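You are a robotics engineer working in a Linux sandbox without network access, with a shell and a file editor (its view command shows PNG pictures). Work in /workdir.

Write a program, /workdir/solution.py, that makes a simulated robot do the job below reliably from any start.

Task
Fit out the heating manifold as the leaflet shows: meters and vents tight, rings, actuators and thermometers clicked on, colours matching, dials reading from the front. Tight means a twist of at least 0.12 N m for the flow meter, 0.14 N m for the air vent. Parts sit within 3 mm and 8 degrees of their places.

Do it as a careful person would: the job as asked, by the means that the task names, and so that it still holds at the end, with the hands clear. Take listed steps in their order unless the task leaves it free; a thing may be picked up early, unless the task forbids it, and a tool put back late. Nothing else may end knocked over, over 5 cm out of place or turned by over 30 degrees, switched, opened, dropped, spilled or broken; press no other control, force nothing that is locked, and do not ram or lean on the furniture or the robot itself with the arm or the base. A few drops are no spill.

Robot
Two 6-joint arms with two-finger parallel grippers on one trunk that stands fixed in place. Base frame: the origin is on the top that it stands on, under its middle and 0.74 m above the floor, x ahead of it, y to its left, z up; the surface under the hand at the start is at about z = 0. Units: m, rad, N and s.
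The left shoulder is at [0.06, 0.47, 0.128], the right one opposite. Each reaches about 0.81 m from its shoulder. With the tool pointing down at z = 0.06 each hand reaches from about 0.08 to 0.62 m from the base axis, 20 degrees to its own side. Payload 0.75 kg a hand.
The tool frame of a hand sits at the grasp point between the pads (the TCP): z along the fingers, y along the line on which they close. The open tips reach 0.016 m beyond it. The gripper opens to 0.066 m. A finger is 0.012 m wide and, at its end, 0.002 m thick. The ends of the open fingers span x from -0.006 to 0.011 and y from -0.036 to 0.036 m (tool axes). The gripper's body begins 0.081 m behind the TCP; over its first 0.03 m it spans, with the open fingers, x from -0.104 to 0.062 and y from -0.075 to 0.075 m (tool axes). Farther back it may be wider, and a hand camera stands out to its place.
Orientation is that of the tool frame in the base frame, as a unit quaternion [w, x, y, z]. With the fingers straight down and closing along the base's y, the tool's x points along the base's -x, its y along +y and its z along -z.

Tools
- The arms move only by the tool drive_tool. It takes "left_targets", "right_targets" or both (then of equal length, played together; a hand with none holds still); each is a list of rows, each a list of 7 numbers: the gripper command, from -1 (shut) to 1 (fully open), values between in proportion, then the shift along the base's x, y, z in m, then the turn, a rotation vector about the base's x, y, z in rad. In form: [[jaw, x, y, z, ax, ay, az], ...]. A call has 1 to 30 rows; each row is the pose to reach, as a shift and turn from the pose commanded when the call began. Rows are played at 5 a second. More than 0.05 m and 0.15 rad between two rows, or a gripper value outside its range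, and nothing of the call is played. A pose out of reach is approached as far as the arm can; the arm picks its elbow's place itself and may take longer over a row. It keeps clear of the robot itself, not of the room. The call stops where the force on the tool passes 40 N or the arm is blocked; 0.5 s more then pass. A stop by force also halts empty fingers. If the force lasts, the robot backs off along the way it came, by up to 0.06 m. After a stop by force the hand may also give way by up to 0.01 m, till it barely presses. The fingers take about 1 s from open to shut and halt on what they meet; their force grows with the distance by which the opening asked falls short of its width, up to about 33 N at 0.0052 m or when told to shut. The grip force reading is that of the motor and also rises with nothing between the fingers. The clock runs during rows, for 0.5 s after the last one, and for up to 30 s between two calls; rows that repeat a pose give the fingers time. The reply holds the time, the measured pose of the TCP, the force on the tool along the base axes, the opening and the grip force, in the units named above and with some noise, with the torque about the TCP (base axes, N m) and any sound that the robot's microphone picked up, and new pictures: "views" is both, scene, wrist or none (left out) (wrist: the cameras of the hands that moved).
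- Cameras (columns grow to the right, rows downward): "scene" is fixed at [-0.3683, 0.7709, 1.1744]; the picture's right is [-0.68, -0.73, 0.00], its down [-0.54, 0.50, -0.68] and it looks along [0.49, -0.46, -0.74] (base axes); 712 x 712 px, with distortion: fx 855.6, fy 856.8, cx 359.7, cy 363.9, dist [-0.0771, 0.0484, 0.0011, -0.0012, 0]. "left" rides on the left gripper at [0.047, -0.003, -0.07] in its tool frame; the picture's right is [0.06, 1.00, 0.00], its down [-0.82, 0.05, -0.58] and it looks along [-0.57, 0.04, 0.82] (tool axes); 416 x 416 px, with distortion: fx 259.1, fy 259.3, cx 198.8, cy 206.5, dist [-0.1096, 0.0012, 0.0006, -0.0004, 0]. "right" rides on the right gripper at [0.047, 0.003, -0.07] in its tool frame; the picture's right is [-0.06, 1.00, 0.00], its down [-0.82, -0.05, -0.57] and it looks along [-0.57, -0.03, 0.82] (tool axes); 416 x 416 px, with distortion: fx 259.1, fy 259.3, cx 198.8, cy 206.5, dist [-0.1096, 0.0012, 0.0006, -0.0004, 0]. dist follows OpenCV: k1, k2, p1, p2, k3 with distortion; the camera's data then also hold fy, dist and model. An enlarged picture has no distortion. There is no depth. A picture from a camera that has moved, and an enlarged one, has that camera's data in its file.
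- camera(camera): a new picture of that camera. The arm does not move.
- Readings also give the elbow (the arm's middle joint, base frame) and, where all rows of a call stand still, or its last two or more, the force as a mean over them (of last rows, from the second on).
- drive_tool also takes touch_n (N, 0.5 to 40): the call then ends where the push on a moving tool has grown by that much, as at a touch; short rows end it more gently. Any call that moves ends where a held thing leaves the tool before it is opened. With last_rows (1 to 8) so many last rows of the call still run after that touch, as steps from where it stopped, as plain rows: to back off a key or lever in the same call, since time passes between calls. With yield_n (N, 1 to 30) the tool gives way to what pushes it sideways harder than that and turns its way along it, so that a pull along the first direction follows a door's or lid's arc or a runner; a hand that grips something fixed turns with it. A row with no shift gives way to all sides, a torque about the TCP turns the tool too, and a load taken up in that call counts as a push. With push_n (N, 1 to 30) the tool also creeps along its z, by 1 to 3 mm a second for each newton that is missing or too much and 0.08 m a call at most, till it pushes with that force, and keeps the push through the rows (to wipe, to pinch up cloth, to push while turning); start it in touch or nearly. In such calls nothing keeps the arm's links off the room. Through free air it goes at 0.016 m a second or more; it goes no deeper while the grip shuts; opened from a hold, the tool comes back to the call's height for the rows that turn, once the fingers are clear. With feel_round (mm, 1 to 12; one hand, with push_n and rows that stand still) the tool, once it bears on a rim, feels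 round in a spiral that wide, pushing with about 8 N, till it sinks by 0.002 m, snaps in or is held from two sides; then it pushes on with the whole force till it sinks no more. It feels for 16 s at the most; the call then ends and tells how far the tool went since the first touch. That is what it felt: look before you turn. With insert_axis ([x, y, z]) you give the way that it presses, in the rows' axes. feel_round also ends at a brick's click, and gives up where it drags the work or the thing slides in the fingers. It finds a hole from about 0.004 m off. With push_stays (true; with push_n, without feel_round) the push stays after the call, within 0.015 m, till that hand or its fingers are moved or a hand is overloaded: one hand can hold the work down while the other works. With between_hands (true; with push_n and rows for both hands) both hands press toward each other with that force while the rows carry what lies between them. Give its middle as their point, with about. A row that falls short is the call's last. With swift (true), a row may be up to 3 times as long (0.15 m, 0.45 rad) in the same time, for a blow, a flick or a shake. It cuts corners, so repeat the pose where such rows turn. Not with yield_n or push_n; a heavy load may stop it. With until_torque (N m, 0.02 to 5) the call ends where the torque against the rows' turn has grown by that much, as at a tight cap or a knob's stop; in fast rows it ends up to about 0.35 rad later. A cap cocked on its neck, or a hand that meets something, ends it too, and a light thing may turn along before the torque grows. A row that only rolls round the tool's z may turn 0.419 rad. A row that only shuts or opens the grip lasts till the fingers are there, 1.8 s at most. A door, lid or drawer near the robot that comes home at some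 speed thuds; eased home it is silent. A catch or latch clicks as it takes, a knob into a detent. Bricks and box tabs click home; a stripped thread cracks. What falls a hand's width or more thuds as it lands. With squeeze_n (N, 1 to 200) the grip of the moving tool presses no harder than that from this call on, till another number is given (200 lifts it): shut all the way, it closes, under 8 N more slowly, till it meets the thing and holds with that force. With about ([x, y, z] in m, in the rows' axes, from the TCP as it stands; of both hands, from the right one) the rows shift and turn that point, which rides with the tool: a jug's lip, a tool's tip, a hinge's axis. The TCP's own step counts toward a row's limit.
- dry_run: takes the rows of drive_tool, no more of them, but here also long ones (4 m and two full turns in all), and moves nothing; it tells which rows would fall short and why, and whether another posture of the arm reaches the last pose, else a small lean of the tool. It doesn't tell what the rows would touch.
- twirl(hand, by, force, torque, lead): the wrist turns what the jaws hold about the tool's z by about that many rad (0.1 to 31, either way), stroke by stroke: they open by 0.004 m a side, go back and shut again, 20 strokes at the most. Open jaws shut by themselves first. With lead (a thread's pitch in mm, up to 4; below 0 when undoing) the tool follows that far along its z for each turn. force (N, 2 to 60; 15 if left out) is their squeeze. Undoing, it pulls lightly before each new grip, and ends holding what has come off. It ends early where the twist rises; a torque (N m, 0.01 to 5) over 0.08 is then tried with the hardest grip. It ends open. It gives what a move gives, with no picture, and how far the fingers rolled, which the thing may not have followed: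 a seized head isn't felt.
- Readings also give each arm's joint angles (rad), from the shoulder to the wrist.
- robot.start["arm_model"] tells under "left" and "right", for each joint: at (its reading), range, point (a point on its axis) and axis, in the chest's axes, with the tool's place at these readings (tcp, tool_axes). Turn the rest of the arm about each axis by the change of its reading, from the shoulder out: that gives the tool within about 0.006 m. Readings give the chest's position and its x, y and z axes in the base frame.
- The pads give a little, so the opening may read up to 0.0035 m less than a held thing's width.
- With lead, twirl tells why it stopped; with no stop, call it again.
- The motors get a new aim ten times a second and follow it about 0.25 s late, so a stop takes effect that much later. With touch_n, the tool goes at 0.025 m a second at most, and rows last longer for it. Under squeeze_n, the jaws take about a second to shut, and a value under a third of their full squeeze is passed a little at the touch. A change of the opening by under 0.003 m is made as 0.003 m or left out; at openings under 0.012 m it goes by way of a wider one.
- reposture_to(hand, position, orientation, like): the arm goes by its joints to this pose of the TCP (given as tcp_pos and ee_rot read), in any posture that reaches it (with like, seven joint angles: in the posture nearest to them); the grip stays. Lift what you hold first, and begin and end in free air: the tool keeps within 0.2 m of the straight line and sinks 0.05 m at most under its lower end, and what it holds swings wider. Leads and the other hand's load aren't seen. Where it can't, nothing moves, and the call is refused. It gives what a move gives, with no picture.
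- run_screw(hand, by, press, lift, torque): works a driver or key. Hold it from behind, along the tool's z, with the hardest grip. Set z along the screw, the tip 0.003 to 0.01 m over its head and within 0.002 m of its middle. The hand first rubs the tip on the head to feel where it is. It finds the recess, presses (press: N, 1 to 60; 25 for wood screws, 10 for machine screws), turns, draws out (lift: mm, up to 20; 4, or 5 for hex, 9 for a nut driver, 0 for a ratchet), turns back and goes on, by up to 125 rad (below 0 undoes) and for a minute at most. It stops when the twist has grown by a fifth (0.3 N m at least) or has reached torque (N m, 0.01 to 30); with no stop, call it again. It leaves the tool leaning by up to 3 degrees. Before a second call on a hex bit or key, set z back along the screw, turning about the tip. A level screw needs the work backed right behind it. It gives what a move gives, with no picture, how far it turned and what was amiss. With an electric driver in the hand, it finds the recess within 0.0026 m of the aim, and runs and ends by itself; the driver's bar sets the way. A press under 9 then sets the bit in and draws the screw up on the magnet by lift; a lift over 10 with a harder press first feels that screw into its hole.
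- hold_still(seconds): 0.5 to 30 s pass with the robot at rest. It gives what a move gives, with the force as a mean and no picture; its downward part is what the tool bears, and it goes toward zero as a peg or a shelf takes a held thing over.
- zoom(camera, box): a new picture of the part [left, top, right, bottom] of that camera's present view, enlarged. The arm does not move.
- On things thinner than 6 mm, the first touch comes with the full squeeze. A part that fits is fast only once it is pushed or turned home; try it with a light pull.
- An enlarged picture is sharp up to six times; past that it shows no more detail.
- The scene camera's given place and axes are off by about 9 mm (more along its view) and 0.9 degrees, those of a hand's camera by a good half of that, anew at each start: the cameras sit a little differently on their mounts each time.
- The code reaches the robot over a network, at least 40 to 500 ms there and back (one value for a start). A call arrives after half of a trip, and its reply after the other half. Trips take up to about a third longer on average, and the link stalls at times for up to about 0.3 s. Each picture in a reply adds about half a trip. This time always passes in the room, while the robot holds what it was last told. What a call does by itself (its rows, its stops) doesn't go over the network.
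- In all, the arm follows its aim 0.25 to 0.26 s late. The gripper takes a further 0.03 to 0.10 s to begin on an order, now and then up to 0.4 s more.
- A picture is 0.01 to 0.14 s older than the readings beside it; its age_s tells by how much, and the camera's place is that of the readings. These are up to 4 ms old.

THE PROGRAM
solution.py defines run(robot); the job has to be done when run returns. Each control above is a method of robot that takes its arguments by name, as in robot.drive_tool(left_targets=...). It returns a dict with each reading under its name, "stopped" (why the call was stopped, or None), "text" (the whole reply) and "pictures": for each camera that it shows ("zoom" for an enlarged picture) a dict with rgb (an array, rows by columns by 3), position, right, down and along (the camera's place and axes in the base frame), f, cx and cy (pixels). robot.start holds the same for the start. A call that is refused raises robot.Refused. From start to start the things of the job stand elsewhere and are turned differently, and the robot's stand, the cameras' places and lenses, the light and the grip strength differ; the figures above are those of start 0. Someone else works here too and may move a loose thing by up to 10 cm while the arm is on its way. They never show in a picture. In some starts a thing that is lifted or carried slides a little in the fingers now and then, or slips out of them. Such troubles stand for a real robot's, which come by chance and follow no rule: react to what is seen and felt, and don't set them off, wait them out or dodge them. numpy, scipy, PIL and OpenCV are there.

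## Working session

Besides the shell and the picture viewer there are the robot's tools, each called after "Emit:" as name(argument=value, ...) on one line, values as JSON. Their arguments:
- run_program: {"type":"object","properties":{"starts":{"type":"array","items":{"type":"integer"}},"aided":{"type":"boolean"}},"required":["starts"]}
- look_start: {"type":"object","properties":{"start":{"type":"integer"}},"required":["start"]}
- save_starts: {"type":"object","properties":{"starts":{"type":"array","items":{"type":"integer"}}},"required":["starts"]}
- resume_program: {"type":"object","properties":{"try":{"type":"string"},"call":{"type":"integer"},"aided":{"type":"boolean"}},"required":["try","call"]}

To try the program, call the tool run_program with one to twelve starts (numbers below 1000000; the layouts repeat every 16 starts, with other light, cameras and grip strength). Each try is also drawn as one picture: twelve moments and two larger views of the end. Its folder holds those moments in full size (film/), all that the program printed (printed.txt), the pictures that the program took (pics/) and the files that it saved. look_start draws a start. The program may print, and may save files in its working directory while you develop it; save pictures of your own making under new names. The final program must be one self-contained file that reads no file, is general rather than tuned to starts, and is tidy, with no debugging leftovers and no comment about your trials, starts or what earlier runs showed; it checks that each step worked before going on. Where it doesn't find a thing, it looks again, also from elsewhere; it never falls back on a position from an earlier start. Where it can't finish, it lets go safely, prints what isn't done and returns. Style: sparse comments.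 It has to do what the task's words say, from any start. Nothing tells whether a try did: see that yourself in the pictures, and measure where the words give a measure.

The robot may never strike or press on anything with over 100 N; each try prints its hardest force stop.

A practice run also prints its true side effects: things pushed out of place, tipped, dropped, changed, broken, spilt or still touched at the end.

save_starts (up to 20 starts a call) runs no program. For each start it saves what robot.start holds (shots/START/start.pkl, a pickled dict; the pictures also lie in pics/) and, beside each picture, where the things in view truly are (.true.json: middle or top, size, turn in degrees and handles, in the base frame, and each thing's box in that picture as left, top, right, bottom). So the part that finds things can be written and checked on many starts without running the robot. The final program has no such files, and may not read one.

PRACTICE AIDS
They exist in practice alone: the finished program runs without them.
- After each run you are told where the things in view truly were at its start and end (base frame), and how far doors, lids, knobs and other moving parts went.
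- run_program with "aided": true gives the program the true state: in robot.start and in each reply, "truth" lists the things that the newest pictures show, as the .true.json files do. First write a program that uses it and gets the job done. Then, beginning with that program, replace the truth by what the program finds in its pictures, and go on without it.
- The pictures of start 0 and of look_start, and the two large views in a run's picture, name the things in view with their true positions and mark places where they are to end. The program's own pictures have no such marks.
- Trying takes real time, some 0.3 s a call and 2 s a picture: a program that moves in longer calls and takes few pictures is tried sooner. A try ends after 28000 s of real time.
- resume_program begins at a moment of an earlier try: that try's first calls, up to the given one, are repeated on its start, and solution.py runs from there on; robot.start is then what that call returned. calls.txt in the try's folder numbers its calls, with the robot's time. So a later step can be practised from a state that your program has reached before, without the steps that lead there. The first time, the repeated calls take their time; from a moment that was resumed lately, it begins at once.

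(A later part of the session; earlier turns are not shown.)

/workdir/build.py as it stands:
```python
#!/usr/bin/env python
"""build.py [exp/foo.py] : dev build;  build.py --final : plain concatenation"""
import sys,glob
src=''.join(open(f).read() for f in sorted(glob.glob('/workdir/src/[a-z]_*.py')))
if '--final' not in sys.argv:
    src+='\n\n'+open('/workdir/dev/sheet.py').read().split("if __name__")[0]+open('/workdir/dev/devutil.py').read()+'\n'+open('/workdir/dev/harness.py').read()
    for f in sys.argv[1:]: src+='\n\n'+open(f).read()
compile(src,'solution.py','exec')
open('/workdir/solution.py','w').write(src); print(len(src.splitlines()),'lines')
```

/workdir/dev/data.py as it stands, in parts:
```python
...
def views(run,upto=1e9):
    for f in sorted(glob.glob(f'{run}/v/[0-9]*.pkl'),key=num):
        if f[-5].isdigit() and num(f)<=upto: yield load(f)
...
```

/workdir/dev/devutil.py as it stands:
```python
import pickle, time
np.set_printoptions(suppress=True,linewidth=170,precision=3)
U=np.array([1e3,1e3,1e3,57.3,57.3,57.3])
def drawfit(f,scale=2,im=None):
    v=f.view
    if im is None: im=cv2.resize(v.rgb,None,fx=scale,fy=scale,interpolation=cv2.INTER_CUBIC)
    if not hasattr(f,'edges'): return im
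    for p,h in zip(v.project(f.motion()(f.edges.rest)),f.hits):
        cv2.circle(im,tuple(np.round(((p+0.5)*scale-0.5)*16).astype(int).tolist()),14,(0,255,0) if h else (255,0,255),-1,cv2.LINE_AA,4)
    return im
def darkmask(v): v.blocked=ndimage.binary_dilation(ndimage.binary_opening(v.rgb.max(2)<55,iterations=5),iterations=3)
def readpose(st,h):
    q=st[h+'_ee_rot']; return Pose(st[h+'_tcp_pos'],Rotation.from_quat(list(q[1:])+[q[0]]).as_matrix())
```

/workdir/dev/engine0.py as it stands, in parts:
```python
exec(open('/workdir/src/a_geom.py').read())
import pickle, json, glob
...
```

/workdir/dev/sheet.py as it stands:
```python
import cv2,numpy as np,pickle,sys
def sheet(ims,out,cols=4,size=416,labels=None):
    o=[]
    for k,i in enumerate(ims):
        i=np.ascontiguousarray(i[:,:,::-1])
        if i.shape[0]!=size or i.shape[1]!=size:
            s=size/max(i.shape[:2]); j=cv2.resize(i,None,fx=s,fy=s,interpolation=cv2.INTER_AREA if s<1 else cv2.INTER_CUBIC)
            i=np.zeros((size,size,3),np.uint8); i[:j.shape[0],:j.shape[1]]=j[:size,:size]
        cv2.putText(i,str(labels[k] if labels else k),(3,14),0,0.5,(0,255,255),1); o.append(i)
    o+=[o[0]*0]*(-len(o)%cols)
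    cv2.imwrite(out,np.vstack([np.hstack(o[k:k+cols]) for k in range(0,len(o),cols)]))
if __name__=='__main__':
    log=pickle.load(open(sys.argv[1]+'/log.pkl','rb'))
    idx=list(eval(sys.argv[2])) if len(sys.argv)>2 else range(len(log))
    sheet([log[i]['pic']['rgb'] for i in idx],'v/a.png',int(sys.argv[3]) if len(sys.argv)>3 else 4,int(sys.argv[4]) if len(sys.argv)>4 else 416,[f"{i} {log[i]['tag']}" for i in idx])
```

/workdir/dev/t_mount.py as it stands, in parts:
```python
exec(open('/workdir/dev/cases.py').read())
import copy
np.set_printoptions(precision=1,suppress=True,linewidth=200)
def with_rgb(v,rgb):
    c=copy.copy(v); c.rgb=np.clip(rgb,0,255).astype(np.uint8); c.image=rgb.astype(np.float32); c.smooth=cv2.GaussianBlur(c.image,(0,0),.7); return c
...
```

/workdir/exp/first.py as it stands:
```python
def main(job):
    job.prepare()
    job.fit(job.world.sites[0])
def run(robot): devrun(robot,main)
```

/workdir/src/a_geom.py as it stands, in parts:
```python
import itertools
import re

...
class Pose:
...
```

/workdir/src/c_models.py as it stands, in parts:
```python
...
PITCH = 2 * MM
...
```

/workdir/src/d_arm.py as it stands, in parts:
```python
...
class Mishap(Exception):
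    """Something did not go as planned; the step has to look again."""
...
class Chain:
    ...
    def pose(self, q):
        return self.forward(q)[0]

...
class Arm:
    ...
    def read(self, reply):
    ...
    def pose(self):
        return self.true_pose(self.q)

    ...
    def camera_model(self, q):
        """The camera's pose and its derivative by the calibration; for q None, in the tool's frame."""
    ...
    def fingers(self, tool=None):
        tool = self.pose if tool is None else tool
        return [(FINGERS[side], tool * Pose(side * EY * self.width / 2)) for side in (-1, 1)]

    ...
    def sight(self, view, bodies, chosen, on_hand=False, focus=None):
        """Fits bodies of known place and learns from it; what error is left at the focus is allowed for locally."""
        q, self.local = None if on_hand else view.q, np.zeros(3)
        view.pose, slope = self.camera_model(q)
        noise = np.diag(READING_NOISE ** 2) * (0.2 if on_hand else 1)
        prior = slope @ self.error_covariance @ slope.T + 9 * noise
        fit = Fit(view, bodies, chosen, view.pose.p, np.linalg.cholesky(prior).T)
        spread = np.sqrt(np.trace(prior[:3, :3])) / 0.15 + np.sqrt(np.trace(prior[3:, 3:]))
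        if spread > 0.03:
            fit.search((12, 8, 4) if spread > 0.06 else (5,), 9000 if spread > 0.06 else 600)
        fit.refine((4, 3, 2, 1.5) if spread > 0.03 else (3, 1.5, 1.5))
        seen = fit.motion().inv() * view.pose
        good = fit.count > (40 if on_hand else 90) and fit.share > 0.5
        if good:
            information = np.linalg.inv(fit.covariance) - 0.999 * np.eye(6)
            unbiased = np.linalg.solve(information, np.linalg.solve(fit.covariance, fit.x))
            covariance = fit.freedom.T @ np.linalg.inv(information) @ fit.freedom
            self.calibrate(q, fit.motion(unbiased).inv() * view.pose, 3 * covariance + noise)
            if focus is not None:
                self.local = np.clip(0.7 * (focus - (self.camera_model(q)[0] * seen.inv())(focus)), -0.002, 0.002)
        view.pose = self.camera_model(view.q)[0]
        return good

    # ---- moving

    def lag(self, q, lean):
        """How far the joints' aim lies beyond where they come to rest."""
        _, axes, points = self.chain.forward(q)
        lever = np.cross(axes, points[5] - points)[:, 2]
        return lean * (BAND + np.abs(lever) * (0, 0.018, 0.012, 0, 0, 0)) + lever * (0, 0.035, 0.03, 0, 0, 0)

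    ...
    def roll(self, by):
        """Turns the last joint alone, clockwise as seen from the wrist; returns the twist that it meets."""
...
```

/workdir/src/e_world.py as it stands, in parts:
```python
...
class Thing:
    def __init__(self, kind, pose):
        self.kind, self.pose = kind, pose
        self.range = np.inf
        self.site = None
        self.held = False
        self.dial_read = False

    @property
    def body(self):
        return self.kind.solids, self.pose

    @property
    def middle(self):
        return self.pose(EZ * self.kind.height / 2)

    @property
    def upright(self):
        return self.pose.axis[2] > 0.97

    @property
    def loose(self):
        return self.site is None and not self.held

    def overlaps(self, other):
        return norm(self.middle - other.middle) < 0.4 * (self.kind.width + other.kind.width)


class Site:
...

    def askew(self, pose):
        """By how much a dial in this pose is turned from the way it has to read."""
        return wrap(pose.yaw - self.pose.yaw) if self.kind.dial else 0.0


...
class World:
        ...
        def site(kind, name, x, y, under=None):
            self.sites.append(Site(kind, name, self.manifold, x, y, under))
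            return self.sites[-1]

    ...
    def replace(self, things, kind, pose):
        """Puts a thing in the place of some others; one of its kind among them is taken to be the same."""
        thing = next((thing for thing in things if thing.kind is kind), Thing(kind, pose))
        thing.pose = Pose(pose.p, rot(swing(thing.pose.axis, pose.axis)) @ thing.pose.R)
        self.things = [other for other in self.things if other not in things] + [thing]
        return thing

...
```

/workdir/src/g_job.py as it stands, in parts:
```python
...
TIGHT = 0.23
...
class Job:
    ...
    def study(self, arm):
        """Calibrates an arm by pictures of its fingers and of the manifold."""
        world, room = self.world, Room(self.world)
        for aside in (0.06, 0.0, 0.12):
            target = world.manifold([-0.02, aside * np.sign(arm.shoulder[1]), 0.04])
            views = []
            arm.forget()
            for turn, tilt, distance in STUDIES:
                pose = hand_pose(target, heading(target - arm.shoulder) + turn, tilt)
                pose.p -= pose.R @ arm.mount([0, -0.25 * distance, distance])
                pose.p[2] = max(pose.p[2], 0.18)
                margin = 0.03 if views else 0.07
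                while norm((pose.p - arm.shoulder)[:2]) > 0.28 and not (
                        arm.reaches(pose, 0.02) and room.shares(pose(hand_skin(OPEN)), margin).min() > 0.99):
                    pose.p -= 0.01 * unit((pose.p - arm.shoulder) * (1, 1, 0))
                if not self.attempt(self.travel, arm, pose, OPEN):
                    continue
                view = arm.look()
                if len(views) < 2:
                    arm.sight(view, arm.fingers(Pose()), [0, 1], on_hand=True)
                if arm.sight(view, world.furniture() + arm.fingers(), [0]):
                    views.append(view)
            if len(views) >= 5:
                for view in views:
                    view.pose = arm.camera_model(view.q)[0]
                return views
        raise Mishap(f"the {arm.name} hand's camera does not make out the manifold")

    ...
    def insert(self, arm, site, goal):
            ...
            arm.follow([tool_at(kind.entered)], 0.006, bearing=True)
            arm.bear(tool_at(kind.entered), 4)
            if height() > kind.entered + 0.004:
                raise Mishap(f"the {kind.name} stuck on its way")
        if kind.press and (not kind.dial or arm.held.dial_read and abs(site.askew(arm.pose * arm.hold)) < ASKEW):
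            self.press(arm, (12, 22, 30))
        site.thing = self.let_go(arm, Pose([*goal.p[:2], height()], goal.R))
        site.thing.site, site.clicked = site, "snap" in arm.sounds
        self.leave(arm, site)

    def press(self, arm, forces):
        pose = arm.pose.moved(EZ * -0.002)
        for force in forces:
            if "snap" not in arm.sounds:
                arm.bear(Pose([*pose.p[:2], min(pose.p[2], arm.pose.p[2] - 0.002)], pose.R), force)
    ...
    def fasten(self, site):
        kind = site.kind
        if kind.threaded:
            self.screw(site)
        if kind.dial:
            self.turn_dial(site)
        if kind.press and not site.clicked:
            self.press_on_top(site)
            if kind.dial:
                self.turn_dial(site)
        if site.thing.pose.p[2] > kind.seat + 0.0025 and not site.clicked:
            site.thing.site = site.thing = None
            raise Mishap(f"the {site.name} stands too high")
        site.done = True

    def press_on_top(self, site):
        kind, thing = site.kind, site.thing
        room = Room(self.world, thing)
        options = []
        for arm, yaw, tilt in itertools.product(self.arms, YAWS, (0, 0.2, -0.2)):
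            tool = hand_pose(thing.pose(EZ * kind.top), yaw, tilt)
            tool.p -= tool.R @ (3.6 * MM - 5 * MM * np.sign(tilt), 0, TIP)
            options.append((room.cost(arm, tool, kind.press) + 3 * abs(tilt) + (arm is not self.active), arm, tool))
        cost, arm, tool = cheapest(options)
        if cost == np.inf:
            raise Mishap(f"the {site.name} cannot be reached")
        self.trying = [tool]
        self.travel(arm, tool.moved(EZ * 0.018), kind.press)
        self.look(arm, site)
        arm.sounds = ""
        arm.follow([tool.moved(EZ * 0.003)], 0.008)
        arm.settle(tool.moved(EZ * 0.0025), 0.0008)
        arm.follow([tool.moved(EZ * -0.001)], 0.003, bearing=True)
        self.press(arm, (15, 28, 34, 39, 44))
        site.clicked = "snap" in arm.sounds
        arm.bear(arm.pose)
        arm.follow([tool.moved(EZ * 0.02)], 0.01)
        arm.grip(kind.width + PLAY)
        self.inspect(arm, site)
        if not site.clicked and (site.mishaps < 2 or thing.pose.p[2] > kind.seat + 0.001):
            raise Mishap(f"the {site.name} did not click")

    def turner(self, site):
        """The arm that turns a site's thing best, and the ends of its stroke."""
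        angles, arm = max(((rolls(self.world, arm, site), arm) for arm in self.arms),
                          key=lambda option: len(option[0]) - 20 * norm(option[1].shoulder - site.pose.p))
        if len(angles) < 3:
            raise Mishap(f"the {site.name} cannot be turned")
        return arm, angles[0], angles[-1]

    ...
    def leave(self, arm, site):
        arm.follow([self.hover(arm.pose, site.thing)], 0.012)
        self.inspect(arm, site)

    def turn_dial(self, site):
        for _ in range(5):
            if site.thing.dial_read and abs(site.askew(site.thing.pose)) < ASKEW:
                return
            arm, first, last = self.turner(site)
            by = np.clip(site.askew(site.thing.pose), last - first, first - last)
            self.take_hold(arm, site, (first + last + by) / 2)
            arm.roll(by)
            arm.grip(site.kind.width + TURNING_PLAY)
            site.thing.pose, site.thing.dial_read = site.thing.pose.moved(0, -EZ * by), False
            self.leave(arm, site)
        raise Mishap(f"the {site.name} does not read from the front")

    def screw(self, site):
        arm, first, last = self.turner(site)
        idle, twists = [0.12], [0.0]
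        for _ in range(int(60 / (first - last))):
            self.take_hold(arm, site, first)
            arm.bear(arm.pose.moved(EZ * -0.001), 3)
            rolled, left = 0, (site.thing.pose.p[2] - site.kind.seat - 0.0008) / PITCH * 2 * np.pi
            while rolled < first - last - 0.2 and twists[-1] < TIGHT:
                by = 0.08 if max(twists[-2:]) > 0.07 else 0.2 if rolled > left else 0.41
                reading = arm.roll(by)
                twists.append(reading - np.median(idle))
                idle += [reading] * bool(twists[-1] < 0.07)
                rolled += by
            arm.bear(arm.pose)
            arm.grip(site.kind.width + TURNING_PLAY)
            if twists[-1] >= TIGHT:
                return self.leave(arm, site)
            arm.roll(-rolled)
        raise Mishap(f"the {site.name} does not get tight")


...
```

```bash
cd /workdir; cat src/b_fit.py
```

```text
# ---------------------------------------------------------------- fitting solids to pictures

# Each stuff's colour in shade and in light, and the scatter of its log red/green and green/blue.
COLOURS = {
    "wood": ((66, 42, 26), (150, 112, 84), 0.045, 0.06),
    "tray": ((57, 35, 14), (179, 137, 88), 0.04, 0.07),
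    "plate": ((90, 84, 75), (215, 207, 198), 0.035, 0.05),
    "steel": ((75, 65, 54), (205, 199, 194), 0.04, 0.06),
    "brass": ((67, 41, 11), (222, 193, 118), 0.05, 0.14),
    "bronze": ((45, 23, 2), (175, 134, 56), 0.06, 0.17),
    "black": ((8, 5, 2), (54, 48, 41), 0.09, 0.12),
    "grey": ((42, 36, 31), (145, 136, 128), 0.04, 0.05),
    "white": ((88, 74, 60), (220, 212, 205), 0.04, 0.05),
    "dial": ((167, 157, 149), (245, 236, 234), 0.05, 0.05),
    "glass": ((56, 43, 38), (148, 118, 104), 0.15, 0.07),
    "red": ((62, 8, 4), (190, 65, 57), 0.22, 0.12),
    "wine": ((22, 0, 0), (75, 11, 9), 0.23, 0.06),
    "blue": ((21, 29, 49), (92, 125, 174), 0.17, 0.12),
    "yellow": ((110, 87, 22), (235, 210, 85), 0.05, 0.15),
    "green": ((28, 62, 26), (94, 140, 93), 0.13, 0.08),
    "orange": ((130, 62, 24), (220, 142, 85), 0.08, 0.13),
    "purple": ((58, 35, 72), (134, 100, 156), 0.07, 0.12),
}
STUFF = list(COLOURS)


def features(rgb):
    log = np.log(np.asarray(rgb, np.float32) + 10)
    return np.stack([log.mean(-1), log[..., 0] - log[..., 1], log[..., 1] - log[..., 2]], -1)


SHADE, LIGHT = (features([row[k] for row in COLOURS.values()]) for k in (0, 1))
MEAN, TREND = (LIGHT + SHADE) / 2, (LIGHT - SHADE) / 3
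SCATTER = np.array([(0, *row[2:]) for row in COLOURS.values()], np.float32)
SPREAD = np.hypot(TREND, SCATTER)
UNKNOWN = 2.0


def colour_cast(view):
    """The log of the gains that would give the table's wood its usual colour in this picture."""
    wood, some = np.array([108, 76, 53]), view.smooth[::4, ::4].reshape(-1, 3)
    near = some[np.all(np.abs(features(some) - features(wood)) < (0.7, 0.11, 0.14), -1)]
    shift = np.median(np.log(wood / near), 0) if len(near) > 200 else np.zeros(3)
    return shift - 0.4 * shift.mean()


class Patch:
    """The colours at some pixels, set against what the known bodies would show there."""

    def __init__(self, view, bodies, uv, area=1.0):
        u, v = np.clip(np.round(uv).astype(int), 0, view.size - 1).T
        self.eye, self.rays, self.seen, self.area = view.pose.p, view.rays(uv), view.free(uv, 0), area
        self.depth, self.stuff, self.owner = cast(bodies, self.eye, self.rays)
        off = features(view.smooth[v, u] * np.exp(np.median(view.casts, 0)))[:, None] - MEAN
        light = off[..., 0] / TREND[:, 0]
        oddness = light ** 2 + sum(((off[..., k] - light * TREND[:, k]) / SCATTER[:, k]) ** 2 for k in (1, 2))
        self.misfit = np.minimum(oddness / 2 + np.log(TREND[:, 0] * SCATTER[:, 1:].prod(1)), UNKNOWN)

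    def gain(self, body):
        """How much better a body explains the colours: in all, for each pixel, and the share of it in sight."""
        depth, stuff, owner = cast([body], self.eye, self.rays)
        shown = np.flatnonzero((owner == 0) & (depth < self.depth) & self.seen)
        total = np.clip(self.misfit[shown, self.stuff[shown]] - self.misfit[shown, stuff[shown]], -3, 3).sum()
        return total * self.area, total / max(len(shown), 1), len(shown) / max(np.sum(owner == 0), 1)


def patch_around(view, bodies, point, radius, steps=40):
    reach = np.linspace(-1, 1, steps) * 1.25 * radius * view.f[0] / max((point - view.pose.p) @ view.pose.axis, 0.03)
    grid = np.stack(np.meshgrid(reach, reach), -1).reshape(-1, 2)
    return Patch(view, bodies, view.project(point) + grid, (reach[1] - reach[0]) ** 2)


class Outline:
    """The points where the chosen bodies show a clean edge between two stuffs."""

    def __init__(self, view, bodies, chosen, step=3.0, gap=2.0, margin=3):
        eye = view.pose.p
        points, tangents, source = [], [], []
        for k in chosen:
            solids, pose = bodies[k]
            local = pose.inv()(eye)
            for solid in solids:
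                spacing = step * norm(local - solid.middle) / view.f[0]
                for p, t in solid.curves(local, spacing):
                    points.append(pose(p))
                    tangents.append(t @ pose.R.T)
                    source.append(np.full(len(p), k))
        points, tangents, source = map(np.concatenate, (points, tangents, source))
        uv = view.project(points)
        along = view.project(points + 1e-5 * tangents) - uv
        length = np.linalg.norm(along, axis=1)
        normal = np.c_[along[:, 1], -along[:, 0]] / np.maximum(length, 1e-12)[:, None]
        ahead = (points - eye) @ view.pose.axis > 0.5 * np.linalg.norm(points - eye, axis=1)
        keep = np.flatnonzero(ahead & (length > 1e-9) & (view.free(uv, margin) if margin > 0
                                                         else view.inside(uv, margin)))

        def both_sides(width):
            probes = np.r_[uv[keep] - width * normal[keep], uv[keep] + width * normal[keep]]
            return [a.reshape(2, -1) for a in cast(bodies, eye, view.rays(probes))]

        depth, stuff, _ = both_sides(0.08)
        miss = np.abs(depth.min(0) - np.linalg.norm(points[keep] - eye, axis=1))
        good = (stuff[0] != stuff[1]) & (miss < 0.002 + 0.01 * depth.min(0))
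        keep, stuff = keep[good], stuff[:, good]
        change = MEAN[stuff[1]] - MEAN[stuff[0]]
        weight = change / (SPREAD[stuff[0]] ** 2 + SPREAD[stuff[1]] ** 2)
        contrast = np.sum(weight * change, 1)
        good = (both_sides(gap)[1] == stuff).all(0) & (contrast > 3)
        keep = keep[good]
        self.points, self.normal, self.source = points[keep], normal[keep], source[keep]
        self.stuff = stuff[:, good]
        self.weight = weight[good] / contrast[good, None]

    def __len__(self):
        return len(self.points)

    def measure(self, view, uv, reach):
        """How far along its normal each edge lies in the picture, and how strong it is (1: as expected)."""
        s = np.arange(-int(2 * reach) - 5, int(2 * reach) + 6) / 2
        rgb = view.sample(uv[:, None] + s[None, :, None] * self.normal[:, None])
        level = ndimage.gaussian_filter1d(np.einsum("nsk,nk->ns", features(rgb), self.weight), 1.0, axis=1)
        rise = level[:, 8:-2] - level[:, 2:-8]
        best = (np.minimum(rise, 0.9) + 0.1 * rise - 0.2 * (s[5:-5] / reach) ** 2).argmax(1)
        row = np.arange(len(best))
        window = rgb[row[:, None], best[:, None] + np.arange(11)]
        before = window[:, :2].mean(1)
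        change = window[:, -2:].mean(1) - before
        share = np.einsum("nsk,nk->ns", window - before[:, None], change)
        share = np.clip(share / np.maximum((change ** 2).sum(1), 1)[:, None], 0, 1)
        return s[best + 5] + (0.5 - share[:, 1:-1].mean(1)) * 4.5, rise[row, best]


class Fit:
    """Moves some bodies together, about a pivot, until their outline lies on the picture's edges.

    freedom has one row (shift, turn) for each way in which they may move, one sigma long.
    """

    def __init__(self, view, bodies, chosen, pivot, freedom, step=3.0):
        self.view, self.bodies, self.chosen, self.step = view, bodies, list(chosen), step
        self.pivot, self.freedom = np.array(pivot, float), np.array(freedom, float)
        self.x = np.zeros(len(self.freedom))
        self.covariance = np.eye(len(self.x))
        self.count, self.share = 0, 0.0

    def motion(self, x=None):
        twist = (self.x if x is None else x) @ self.freedom
        R = rot(twist[3:])
        return Pose(self.pivot + twist[:3] - R @ self.pivot, R)

    def outline(self, step, **options):
        move = self.motion()
        bodies = [(solids, move * pose if k in self.chosen else pose)
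                  for k, (solids, pose) in enumerate(self.bodies)]
        edges = Outline(self.view, bodies, self.chosen, step, **options)
        edges.rest = move.inv()(edges.points)
        return edges

    def flow(self, edges):
        uv = self.view.project(self.motion()(edges.rest))
        return uv, np.stack([(self.view.project(self.motion(self.x + 1e-4 * e)(edges.rest)) - uv) / 1e-4
                             for e in np.eye(len(self.x))], -1)

    def search(self, widths=(7, 4), tries=2500):
        """Random search through the freedom, for a start that is many pixels off."""
        rng = np.random.default_rng(0)
        edges = self.outline(self.step * 1.5, margin=-15)
        if len(edges) < 8:
            return self
        some = rng.permutation(len(edges))[:260]
        uv, flow = (a[some] for a in self.flow(edges))
        normal, weight = edges.normal[some], edges.weight[some].astype(np.float32)
        metric = np.einsum("nik,nil->kl", flow, flow) / len(uv)
        trials = rng.normal(size=(tries, len(self.x))) * 1.3 - self.x
        trials[0] = 0
        size = self.view.size
        for width in widths:
            blurred = features(cv2.GaussianBlur(self.view.image, (0, 0), width / 2.5))
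            jitter = np.linalg.cholesky(np.linalg.inv(metric * len(self.x) / width ** 2 + 4 * np.eye(len(self.x))))
            for _ in range(2):
                at = uv + np.einsum("nik,tk->tni", flow, trials)
                rise, seen = 0, True
                for side in (-1, 1):
                    ij = np.round(at + side * 0.55 * width * normal).astype(np.int32)
                    u, v = np.clip(ij[..., 0], 0, size[0] - 1), np.clip(ij[..., 1], 0, size[1] - 1)
                    seen = seen & (u == ij[..., 0]) & (v == ij[..., 1]) & ~self.view.blocked[v, u]
                    rise = rise + side * np.einsum("tnk,nk->tn", blurred[v, u], weight)
                score = np.where(seen, np.clip(rise, -0.6, 0.6), 0.08).mean(1)
                score -= 0.004 * np.sum((trials + self.x) ** 2, 1)
                top = trials[np.argsort(-score)[:20]]
                children = np.repeat(top, max(tries // 80, 4), 0)
                trials = np.r_[top, children + rng.normal(size=children.shape) @ jitter.T * 0.8]
        self.x = self.x + top[0]
        return self

    def refine(self, reaches=(4, 2.5, 1.5)):
        edges = None
        for reach in reaches:
            if edges is None or drift > 0.7:
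                edges, drift = self.outline(self.step), 0.0
            self.count, self.share = 0, 0.0
            if len(edges) < 8:
                return self
            uv, flow = self.flow(edges)
            offset, strength = edges.measure(self.view, uv, reach)
            slope = np.einsum("nik,ni->nk", flow, edges.normal)
            trust = np.clip((strength - 0.15) / 0.25, 0, 1)
            change = np.zeros(len(self.x))
            for k in range(8):
                scale = max(reach * 0.7 ** k, 0.3 * reach, 0.55)
                weight = trust / (1 + ((offset - slope @ change) / scale) ** 2) ** 2 / 0.8 ** 2
                normal = slope.T @ (slope * weight[:, None]) + np.eye(len(self.x))
                change = np.linalg.solve(normal, slope.T @ (weight * offset) - self.x)
            self.x = self.x + change
            drift += np.abs(slope @ change).mean()
            self.edges, self.covariance = edges, np.linalg.inv(normal)
            self.hits = (strength > 0.22) & (np.abs(offset - slope @ change) < 0.9)
            self.count, self.share = int(self.hits.sum()), float(self.hits.mean())
        return self


def freedom(shift, turn=(0, 0, 0), frame=None):
    """Rows of a Fit's freedom from the sigmas along and about the axes of a frame."""
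    frame = np.eye(3) if frame is None else frame
    sigmas = np.r_[np.broadcast_to(shift, 3), np.broadcast_to(turn, 3)]
    return (np.kron(np.eye(2), frame.T) * sigmas[:, None])[sigmas > 0]
```

```bash
cd /workdir; python - <<'E'
import re
def sub(f,a,b):
    s=open(f).read(); assert s.count(a)==1,(f,a); open(f,'w').write(s.replace(a,b))
sub('src/a_geom.py','import itertools\n','import copy\nimport itertools\n')
sub('src/d_arm.py','''        view.pose = self.camera_model(view.q)[0]
        return good

''','''        view.pose = self.camera_model(view.q)[0]
        return good

    def sight_fingers(self, views):
        """Finds the fingers in the mean of some pictures, in which all else is blurred."""
        mean = copy.copy(views[0])
        mean.image = np.mean([view.image for view in views], 0)
        return any([self.sight(mean, self.fingers(Pose()), [0, 1], on_hand=True) for _ in range(2)])

''')
sub('src/g_job.py','''                if len(views) < 2:
                    arm.sight(view, arm.fingers(Pose()), [0, 1], on_hand=True)
''','')
sub('src/g_job.py','            if len(views) >= 5:\n','            if len(views) >= 5 and arm.sight_fingers(views):\n')
sub('src/g_job.py','''does not make out the manifold")''','''does not make out the manifold and the fingers")''')
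sub('src/g_job.py','''        arm, first, last = self.turner(site)
        idle, twists = [0.12], [0.0]
''','''        arm, first, last = self.turner(site)
        idle, twists = [0.12], [0.1 * bool(site.mishaps)]
''')
sub('src/g_job.py','''            rolled, left = 0, (site.thing.pose.p[2] - site.kind.seat - 0.0008) / PITCH * 2 * np.pi
            while rolled < first - last - 0.2 and twists[-1] < TIGHT:
                by = 0.08 if max(twists[-2:]) > 0.07 else 0.2 if rolled > left else 0.41
''','''            rolled, gap = 0, site.gap
            while rolled < first - last - 0.2 and twists[-1] < TIGHT:
                by = 0.08 if max(twists[-2:]) > 0.07 else 0.2 if gap < 0.0008 else 0.41
''')
sub('src/g_job.py','''                rolled += by
''','''                rolled, gap = rolled + by, gap - by / (2 * np.pi) * PITCH
''')
sub('src/g_job.py','''                return self.leave(arm, site)
            arm.roll(-rolled)
''','''                self.leave(arm, site)
                if min(gap, site.gap) > 0.0016 and site.mishaps < 4:
                    raise Mishap(f"the {site.name} binds before it is home")
                return
            arm.roll(-rolled)
''')
sub('src/g_job.py','if site.thing.pose.p[2] > kind.seat + 0.0025 and not site.clicked:','if site.gap > 0.0025 and not site.clicked:')
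sub('src/g_job.py','(site.mishaps < 2 or thing.pose.p[2] > kind.seat + 0.001)','(site.mishaps < 2 or site.gap > 0.001)')
sub('src/e_world.py','''    def askew(self, pose):''','''    @property
    def gap(self):
        """How far its thing stands above the seat."""
        return self.thing.pose.p[2] - self.kind.seat

    def askew(self, pose):''')
E
diff -r old/src_050 src; sed -n 85,130p src/a_geom.py; grep -n "PITCH" src/*
```

```text
diff -r old/src_050/a_geom.py src/a_geom.py
0a1
> import copy
diff -r old/src_050/d_arm.py src/d_arm.py
244a245,250
>     def sight_fingers(self, views):
>         """Finds the fingers in the mean of some pictures, in which all else is blurred."""
>         mean = copy.copy(views[0])
>         mean.image = np.mean([view.image for view in views], 0)
>         return any([self.sight(mean, self.fingers(Pose()), [0, 1], on_hand=True) for _ in range(2)])
> 
diff -r old/src_050/e_world.py src/e_world.py
43a44,48
>     @property
>     def gap(self):
>         """How far its thing stands above the seat."""
>         return self.thing.pose.p[2] - self.kind.seat
> 
diff -r old/src_050/g_job.py src/g_job.py
148,149d147
<                 if len(views) < 2:
<                     arm.sight(view, arm.fingers(Pose()), [0, 1], on_hand=True)
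152c150
<             if len(views) >= 5:
---
>             if len(views) >= 5 and arm.sight_fingers(views):
156c154
<         raise Mishap(f"the {arm.name} hand's camera does not make out the manifold")
---
>         raise Mishap(f"the {arm.name} hand's camera does not make out the manifold and the fingers")
409c407
<         if site.thing.pose.p[2] > kind.seat + 0.0025 and not site.clicked:
---
>         if site.gap > 0.0025 and not site.clicked:
438c436
<         if not site.clicked and (site.mishaps < 2 or thing.pose.p[2] > kind.seat + 0.001):
---
>         if not site.clicked and (site.mishaps < 2 or site.gap > 0.001):
476c474
<         idle, twists = [0.12], [0.0]
---
>         idle, twists = [0.12], [0.1 * bool(site.mishaps)]
480c478
<             rolled, left = 0, (site.thing.pose.p[2] - site.kind.seat - 0.0008) / PITCH * 2 * np.pi
---
>             rolled, gap = 0, site.gap
482c480
<                 by = 0.08 if max(twists[-2:]) > 0.07 else 0.2 if rolled > left else 0.41
---
>                 by = 0.08 if max(twists[-2:]) > 0.07 else 0.2 if gap < 0.0008 else 0.41
486c484
<                 rolled += by
---
>                 rolled, gap = rolled + by, gap - by / (2 * np.pi) * PITCH
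490c488,491
<                 return self.leave(arm, site)
---
>                 self.leave(arm, site)
>                 if min(gap, site.gap) > 0.0016 and site.mishaps < 4:
>                     raise Mishap(f"the {site.name} binds before it is home")
>                 return
        self.c = np.array([picture["cx"], picture["cy"]], float)
        self.dist = np.array(picture.get("dist", [0] * 5), float)
        self.rgb = np.asarray(picture["rgb"])
        self.image = self.rgb.astype(np.float32)
        self.smooth = cv2.GaussianBlur(self.image, (0, 0), 0.7)
        self.size = np.array(self.rgb.shape[1::-1])
        self.blocked = np.zeros(self.rgb.shape[:2], bool)
        # Set for a hand's pictures: the arm's joint angles, and the colour casts that its camera has shown.
        self.q = self.casts = None

    def pixel(self, local):
        depth = np.maximum(local[..., 2], 1e-4)
        x, y = local[..., 0] / depth, local[..., 1] / depth
        r = np.minimum(x * x + y * y, 2.5)
        k1, k2, p1, p2, k3 = self.dist
        g = 1 + r * (k1 + r * (k2 + r * k3))
        return np.stack([x * g + 2 * p1 * x * y + p2 * (r + 2 * x * x),
                         y * g + p1 * (r + 2 * y * y) + 2 * p2 * x * y], -1) * self.f + self.c

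    def project(self, points):
        return self.pixel((np.asarray(points, float) - self.pose.p) @ self.pose.R)

    def rays(self, uv):
        uv = np.asarray(uv, float)
        local = np.concatenate([(uv - self.c) / self.f, np.ones(uv.shape[:-1] + (1,))], -1)
        for _ in range(12 if self.dist.any() else 0):
            local[..., :2] += 1.15 * (uv - self.pixel(local)) / self.f
        return local @ self.pose.R.T / np.linalg.norm(local, axis=-1, keepdims=True)

    def on_level(self, uv, z):
        d = self.rays(uv)
        return self.pose.p + d * ((z - self.pose.p[2]) / np.minimum(d[..., 2], -1e-3))[..., None]

    def inside(self, uv, margin=0):
        return np.all((uv >= margin) & (uv <= self.size - 1 - margin), -1)

    def free(self, uv, margin=2):
        ij = np.clip(np.round(uv).astype(int), 0, self.size - 1)
        return self.inside(uv, margin) & ~self.blocked[ij[..., 1], ij[..., 0]]

    def sample(self, uv, image=None):
        image = self.image if image is None else image
        flat = uv.reshape(-1, 2)
        at = [flat[:, 1], flat[:, 0]]
        planes = [ndimage.map_coordinates(image[..., k], at, order=1, mode="nearest")
                  for k in range(image.shape[2])]
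src/c_models.py:8:PITCH = 2 * MM
src/g_job.py:484:                rolled, gap = rolled + by, gap - by / (2 * np.pi) * PITCH
```

```bash
cd /workdir; python build.py exp/first.py; awk 'length>120{print FILENAME": "FNR}' src/*; cp -r src old/src_051
```

```text
2374 lines
```

Emit:
run_program(starts=[4031,4002,3009])

```text
start 4031: the program ran to its end; ended at 419 s after 240 calls; force stops 0; side effects: none; picture: runs/053_start4031/film.png
truly, at the start (base frame, m): lock collar middle [0.425, 0.602, 0.006], turned 156.0 degrees; lock collar middle [0.488, 0.385, 0.006], turned 40.0 degrees; lock collar middle [0.333, 0.613, 0.006], turned 149.0 degrees; lock collar middle [0.162, 0.155, 0.006], turned -97.0 degrees; flow meter middle [0.389, 0.481, 0.05], turned -126.0 degrees; valve adapter ring middle [0.153, -0.108, 0.006], turned -124.0 degrees; yellow actuator middle [0.127, -0.317, 0.026], turned -86.0 degrees; flow meter middle [0.358, 0.438, 0.05], turned -126.0 degrees; valve adapter ring middle [0.188, -0.221, 0.006], turned -125.0 degrees; green actuator middle [0.368, -0.159, 0.026], turned -94.0 degrees; flow meter middle [0.327, 0.396, 0.05], turned -126.0 degrees; valve adapter ring middle [0.297, -0.168, 0.006], turned -127.0 degrees; orange actuator middle [0.447, -0.329, 0.026], turned -66.0 degrees; flow meter middle [0.296, 0.353, 0.05], turned -126.0 degrees; valve adapter ring middle [0.286, -0.289, 0.006], turned -57.0 degrees; purple actuator middle [0.371, -0.27, 0.026], turned -95.0 degrees
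truly, at the end (base frame, m): lock collar middle [0.425, 0.602, 0.006], turned 156.0 degrees; lock collar middle [0.488, 0.385, 0.006], turned 40.0 degrees; lock collar middle [0.333, 0.613, 0.006], turned 149.0 degrees; lock collar middle [0.162, 0.155, 0.006], turned -97.0 degrees; flow meter middle [0.389, 0.481, 0.05], turned -126.0 degrees; valve adapter ring middle [0.153, -0.108, 0.006], turned -124.0 degrees; yellow actuator middle [0.127, -0.317, 0.026], turned -86.0 degrees; flow meter middle [0.358, 0.438, 0.05], turned -126.0 degrees; valve adapter ring middle [0.188, -0.221, 0.006], turned -125.0 degrees; green actuator middle [0.368, -0.159, 0.026], turned -94.0 degrees; flow meter middle [0.327, 0.396, 0.05], turned -126.0 degrees; valve adapter ring middle [0.297, -0.168, 0.006], turned -127.0 degrees; orange actuator middle [0.447, -0.329, 0.026], turned -66.0 degrees; flow meter middle [0.355, -0.018, 0.092], turned -7.0 degrees; valve adapter ring middle [0.286, -0.289, 0.006], turned -57.0 degrees; purple actuator middle [0.371, -0.27, 0.026], turned -95.0 degrees
calls 240 pics 76 sim 418s real 362s cpu 48s mishaps 0

start 4002: the program ran to its end; ended at 329 s after 185 calls; force stops 0; side effects: none; picture: runs/053_start4002/film.png
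truly, at the start (base frame, m): lock collar middle [0.263, 0.373, 0.006], turned 156.0 degrees; lock collar middle [0.259, 0.269, 0.006], turned -166.0 degrees; lock collar middle [0.197, 0.245, 0.006], turned -73.0 degrees; lock collar middle [0.189, 0.533, 0.006], turned 108.0 degrees; flow meter middle [0.414, 0.468, 0.05], turned -91.0 degrees; valve adapter ring middle [0.178, -0.217, 0.006], turned -99.0 degrees; yellow actuator middle [0.13, -0.297, 0.026], turned -125.0 degrees; flow meter middle [0.414, 0.415, 0.05], turned -91.0 degrees; valve adapter ring middle [0.276, -0.345, 0.006], turned -88.0 degrees; green actuator middle [0.376, -0.218, 0.021], turned 11.0 degrees; flow meter middle [0.413, 0.362, 0.05], turned -91.0 degrees; valve adapter ring middle [0.269, -0.21, 0.006], turned -80.0 degrees; orange actuator middle [0.372, -0.404, 0.021], turned 59.0 degrees; flow meter middle [0.412, 0.309, 0.05], turned -91.0 degrees; valve adapter ring middle [0.305, -0.275, 0.006], turned -110.0 degrees; purple actuator middle [0.393, -0.29, 0.026], turned -105.0 degrees
truly, at the end (base frame, m): lock collar middle [0.263, 0.373, 0.006], turned 156.0 degrees; lock collar middle [0.259, 0.269, 0.006], turned -166.0 degrees; lock collar middle [0.197, 0.245, 0.006], turned -73.0 degrees; lock collar middle [0.189, 0.533, 0.006], turned 108.0 degrees; flow meter middle [0.414, 0.468, 0.05], turned -91.0 degrees; valve adapter ring middle [0.178, -0.217, 0.006], turned -99.0 degrees; yellow actuator middle [0.13, -0.297, 0.026], turned -125.0 degrees; flow meter middle [0.414, 0.415, 0.05], turned -91.0 degrees; valve adapter ring middle [0.276, -0.345, 0.006], turned -88.0 degrees; green actuator middle [0.376, -0.218, 0.021], turned 11.0 degrees; flow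 meter middle [0.413, 0.362, 0.05], turned -91.0 degrees; valve adapter ring middle [0.269, -0.21, 0.006], turned -80.0 degrees; orange actuator middle [0.372, -0.404, 0.021], turned 59.0 degrees; flow meter middle [0.355, -0.068, 0.092], turned 59.0 degrees; valve adapter ring middle [0.305, -0.275, 0.006], turned -110.0 degrees; purple actuator middle [0.393, -0.29, 0.026], turned -105.0 degrees
calls 185 pics 51 sim 328s real 282s cpu 32s mishaps 0

start 3009: the program ran to its end; ended at 324 s after 197 calls; force stops 0; side effects: none; picture: runs/053_start3009/film.png
truly, at the start (base frame, m): lock collar middle [0.201, 0.228, 0.006], turned -72.0 degrees; lock collar middle [0.142, -0.04, 0.006], turned 150.0 degrees; lock collar middle [0.181, 0.465, 0.006], turned 98.0 degrees; lock collar middle [0.159, 0.372, 0.006], turned 152.0 degrees; flow meter middle [0.402, 0.392, 0.05], turned -91.0 degrees; yellow actuator middle [0.127, -0.296, 0.026], turned -128.0 degrees; flow meter middle [0.401, 0.339, 0.05], turned -91.0 degrees; valve adapter ring middle [0.222, -0.308, 0.006], turned -74.0 degrees; green actuator middle [0.38, -0.289, 0.021], turned -179.0 degrees; flow meter middle [0.4, 0.286, 0.05], turned -91.0 degrees; valve adapter ring middle [0.31, -0.269, 0.006], turned -71.0 degrees; orange actuator middle [0.226, -0.427, 0.026], turned -98.0 degrees; flow meter middle [0.399, 0.233, 0.05], turned -91.0 degrees; valve adapter ring middle [0.309, -0.328, 0.006], turned -75.0 degrees; purple actuator middle [0.335, -0.406, 0.026], turned -87.0 degrees; air vent middle [0.342, 0.393, 0.047], turned -91.0 degrees
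truly, at the end (base frame, m): lock collar middle [0.201, 0.228, 0.006], turned -72.0 degrees; lock collar middle [0.142, -0.04, 0.006], turned 150.0 degrees; lock collar middle [0.181, 0.465, 0.006], turned 98.0 degrees; lock collar middle [0.159, 0.372, 0.006], turned 152.0 degrees; flow meter middle [0.402, 0.392, 0.05], turned -91.0 degrees; valve adapter ring middle [0.166, -0.173, 0.006], turned -106.0 degrees; yellow actuator middle [0.127, -0.296, 0.026], turned -128.0 degrees; flow meter middle [0.401, 0.339, 0.05], turned -91.0 degrees; valve adapter ring middle [0.222, -0.308, 0.006], turned -74.0 degrees; green actuator middle [0.38, -0.289, 0.021], turned -179.0 degrees; flow meter middle [0.4, 0.286, 0.05], turned -91.0 degrees; valve adapter ring middle [0.31, -0.269, 0.006], turned -71.0 degrees; orange actuator middle [0.226, -0.427, 0.026], turned -98.0 degrees; flow meter middle [0.355, -0.117, 0.092], turned -106.0 degrees; valve adapter ring middle [0.309, -0.328, 0.006], turned -75.0 degrees; purple actuator middle [0.335, -0.406, 0.026], turned -87.0 degrees
calls 197 pics 48 sim 323s real 296s cpu 35s mishaps 0
```

```bash
cd /workdir; cut -c1-190 runs/053_start4031/log.txt | grep -v found | head -130
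```

```text
[5 8s] furniture 33 [(array([304.2,  62.2]), -0.01), (array([449.5, -17.1]), 0.17), (array([311.9, 431. ]), -0.63)]
[8 21s]    sight True 726/0.76 cam change [-23.9  -0.4   5.5   2.1   0.8  -2.7] local [0. 0. 0.]
[10 25s]    sight True 787/0.85 cam change [ 2.2 -5.8  0.3 -0.2  0.4 -0.1] local [0. 0. 0.]
[12 28s]    sight True 646/0.87 cam change [-1.1 -0.2  0.2  0.1 -0.1  0.1] local [0. 0. 0.]
[15 32s]    sight True 640/0.80 cam change [-0.1 -1.1  0.6  0.   0.1  0.1] local [0. 0. 0.]
[17 35s]    sight True 696/0.91 cam change [ 0.   0.1 -0.3  0.1 -0.  -0.1] local [0. 0. 0.]
[20 38s]    sight True 609/0.88 cam change [-0.5 -0.5  0.1  0.1 -0.  -0. ] local [0. 0. 0.]
[22 42s]    sight True 709/0.84 cam change [ 0.1  0.2 -0.  -0.   0.   0. ] local [0. 0. 0.]
[22 42s]    sight True 250/0.96 cam change [ 0.   0.1 -0.1  0.  -0.  -0. ] local [0. 0. 0.]
[26 52s]    sight True 739/0.80 cam change [-4.5 -9.  -3.1  1.6 -1.  -3.1] local [0. 0. 0.]
[28 56s]    sight True 815/0.82 cam change [ 3.4  0.7 -0.5  0.  -0.2 -0. ] local [0. 0. 0.]
[30 59s]    sight True 702/0.77 cam change [ 1.2  0.4  0.1 -0.   0.1 -0.1] local [0. 0. 0.]
[33 63s]    sight True 727/0.81 cam change [ 0.4 -0.5  0.6 -0.   0.  -0. ] local [0. 0. 0.]
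[36 67s]    sight True 721/0.82 cam change [-1.8 -0.1  0.1  0.1 -0.2 -0. ] local [0. 0. 0.]
[39 70s]    sight True 717/0.80 cam change [-0.1  0.  -0.1  0.   0.  -0. ] local [0. 0. 0.]
[41 74s]    sight True 681/0.83 cam change [-0.1 -0.1 -0.1  0.  -0.   0. ] local [0. 0. 0.]
[41 74s]    sight True 235/0.84 cam change [ 0.1 -0.1 -0.   0.   0.   0. ] local [0. 0. 0.]
[41 74s] search [('flow meter', 3), ('air vent', 2), ('lock collar', 3), ('yellow actuator', 1), ('orange actuator', 1), ('red thermometer', 1)]
[44 87s]    dial 1.0
[44 87s]    dial 1.0
[54 112s]    sight False 28/0.88 cam change [0. 0. 0. 0. 0. 0.] local [0. 0. 0.]
[61 124s]    sight False 0/0.00 cam change [0. 0. 0. 0. 0. 0.] local [0. 0. 0.]
[68 140s]    sight False 80/0.89 cam change [0. 0. 0. 0. 0. 0.] local [0. 0. 0.]
[75 154s]    sight False 28/0.60 cam change [0. 0. 0. 0. 0. 0.] local [0. 0. 0.]
[87 181s]    sight False 0/0.00 cam change [0. 0. 0. 0. 0. 0.] local [0. 0. 0.]
[93 197s]    sight False 0/0.00 cam change [0. 0. 0. 0. 0. 0.] local [0. 0. 0.]
[96 206s]    sight False 0/0.00 cam change [0. 0. 0. 0. 0. 0.] local [0. 0. 0.]
[99 212s]    sight False 0/0.00 cam change [0. 0. 0. 0. 0. 0.] local [0. 0. 0.]
[105 227s]    sight False 0/0.00 cam change [0. 0. 0. 0. 0. 0.] local [0. 0. 0.]
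[114 251s]    sight False 0/0.00 cam change [0. 0. 0. 0. 0. 0.] local [0. 0. 0.]
[116 257s]    sight False 41/0.63 cam change [0. 0. 0. 0. 0. 0.] local [0. 0. 0.]
[116 257s] searched, missing []
[116 257s] ===== flow meter for purple real 208
[116 257s] -- fetch
[116 257s] choose flow meter@[289.2 349.9  18. ] tilt 0 L [290.4 345.4  48.4] yaw 285 tilt 11 q [ 0.56 -0.01  2.25 -0.12  1.05 -0.6 ] cost 0.8
[120 267s]    dial 0.0
[121 271s]    settle 1.0 of 2.0 in 0
[125 276s]    settle 1.5 of 1.1 in 3
[126 277s]    shut 23.5
[127 278s] -- deliver
[130 284s]    hold ['192/0.83', '226/0.93'] change [ 0.3 -0.  -0.1 -0.  -0.   0. ] slant 11.4 w 23.5 
[130 284s]    insert [346.2 -20.5  66. ] L [349.4 -14.8  97.2] yaw 60 tilt 11 q [0.95 0.74 0.89 0.21 1.42 2.04]
[132 288s]    settle 0.5 of 0.9 in 1
[134 291s]    bear 3 miss [ 0.5 -0.5 -0.8] F [ 5.5 -8.3 10. ] origin z 65.2
[135 292s]    bear 0 miss [-0.4 -0.   1.9] F [-7.7  9.8 -3.8] origin z 67.1
[138 296s]    site True 64.0 67/0.97 
[138 296s] -- fasten
[143 312s]    site True 64.8 122/0.95 
[147 319s]    settle 0.7 of 1.1 in 3
[148 320s]    shut 23.5
[149 322s]    bear 3 miss [0.1 0.1 1. ] F [ 3.3  5.  11. ] 
[163 336s]    bear 0 miss [-0.1  0.1  0. ] F [-0.6  1.9  0.6] 
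[164 337s]    twists 12 10 10 11 13 13 10 13 10 12 8 14 14 z 95.6
[168 340s]    site True 63.6 171/0.88 
[169 343s]    settle 0.9 of 1.1 in 0
[170 344s]    shut 23.5
[171 345s]    bear 3 miss [ 0.  -0.2  1.1] F [-3.6 -4.1  3.5] 
[185 359s]    bear 0 miss [-0.1  0.1 -0.1] F [-0.5  0.9  0.3] 
[186 360s]    twists 11 12 14 14 8 13 11 15 8 11 16 12 11 z 92.9
[189 364s]    site True 62.1 186/0.91 
[191 367s]    settle 0.9 of 1.1 in 1
[192 368s]    shut 23.5
[193 370s]    bear 3 miss [-0.1 -0.1  0.9] F [ 3.2  3.8 10.8] 
[210 386s]    bear 0 miss [-0.   0.2 -0. ] F [ -6.8 -12.4  -6.1] 
[211 388s]    twists 14 9 11 12 11 17 12 9 10 13 (14) (11) (14) (13) (10) (11) z 92.5
[214 391s]    site True 60.4 165/0.88 
[215 393s]    settle 0.8 of 1.1 in 0
[216 394s]    shut 23.5
[217 396s]    bear 3 miss [ 0.1 -0.1  1.1] F [-6.3 -8.1  3. ] 
[236 415s]    bear 0 miss [-0.1  0.  -0.1] F [ 6.1 10.8  1.5] 
[237 416s]    twists (16) (13) (11) (14) (13) (14) (13) (15) (12) (9) (18) (11) (13) (18) (34) (32) (33) (49) z 90.7
[240 418s]    site True 60.4 155/0.92 
[240 418s] done flow meter for purple
[240 418s] cpu {'way': 2, 'refine': 6, 'find_furniture': 7, 'route': 1, 'attempt': 10, 'sight': 3, 'guesses': 19, 'survey': 27, 'lookout': 4, 'read_dial': 0, 'search': 22, 'permits': 0, 'cho
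```

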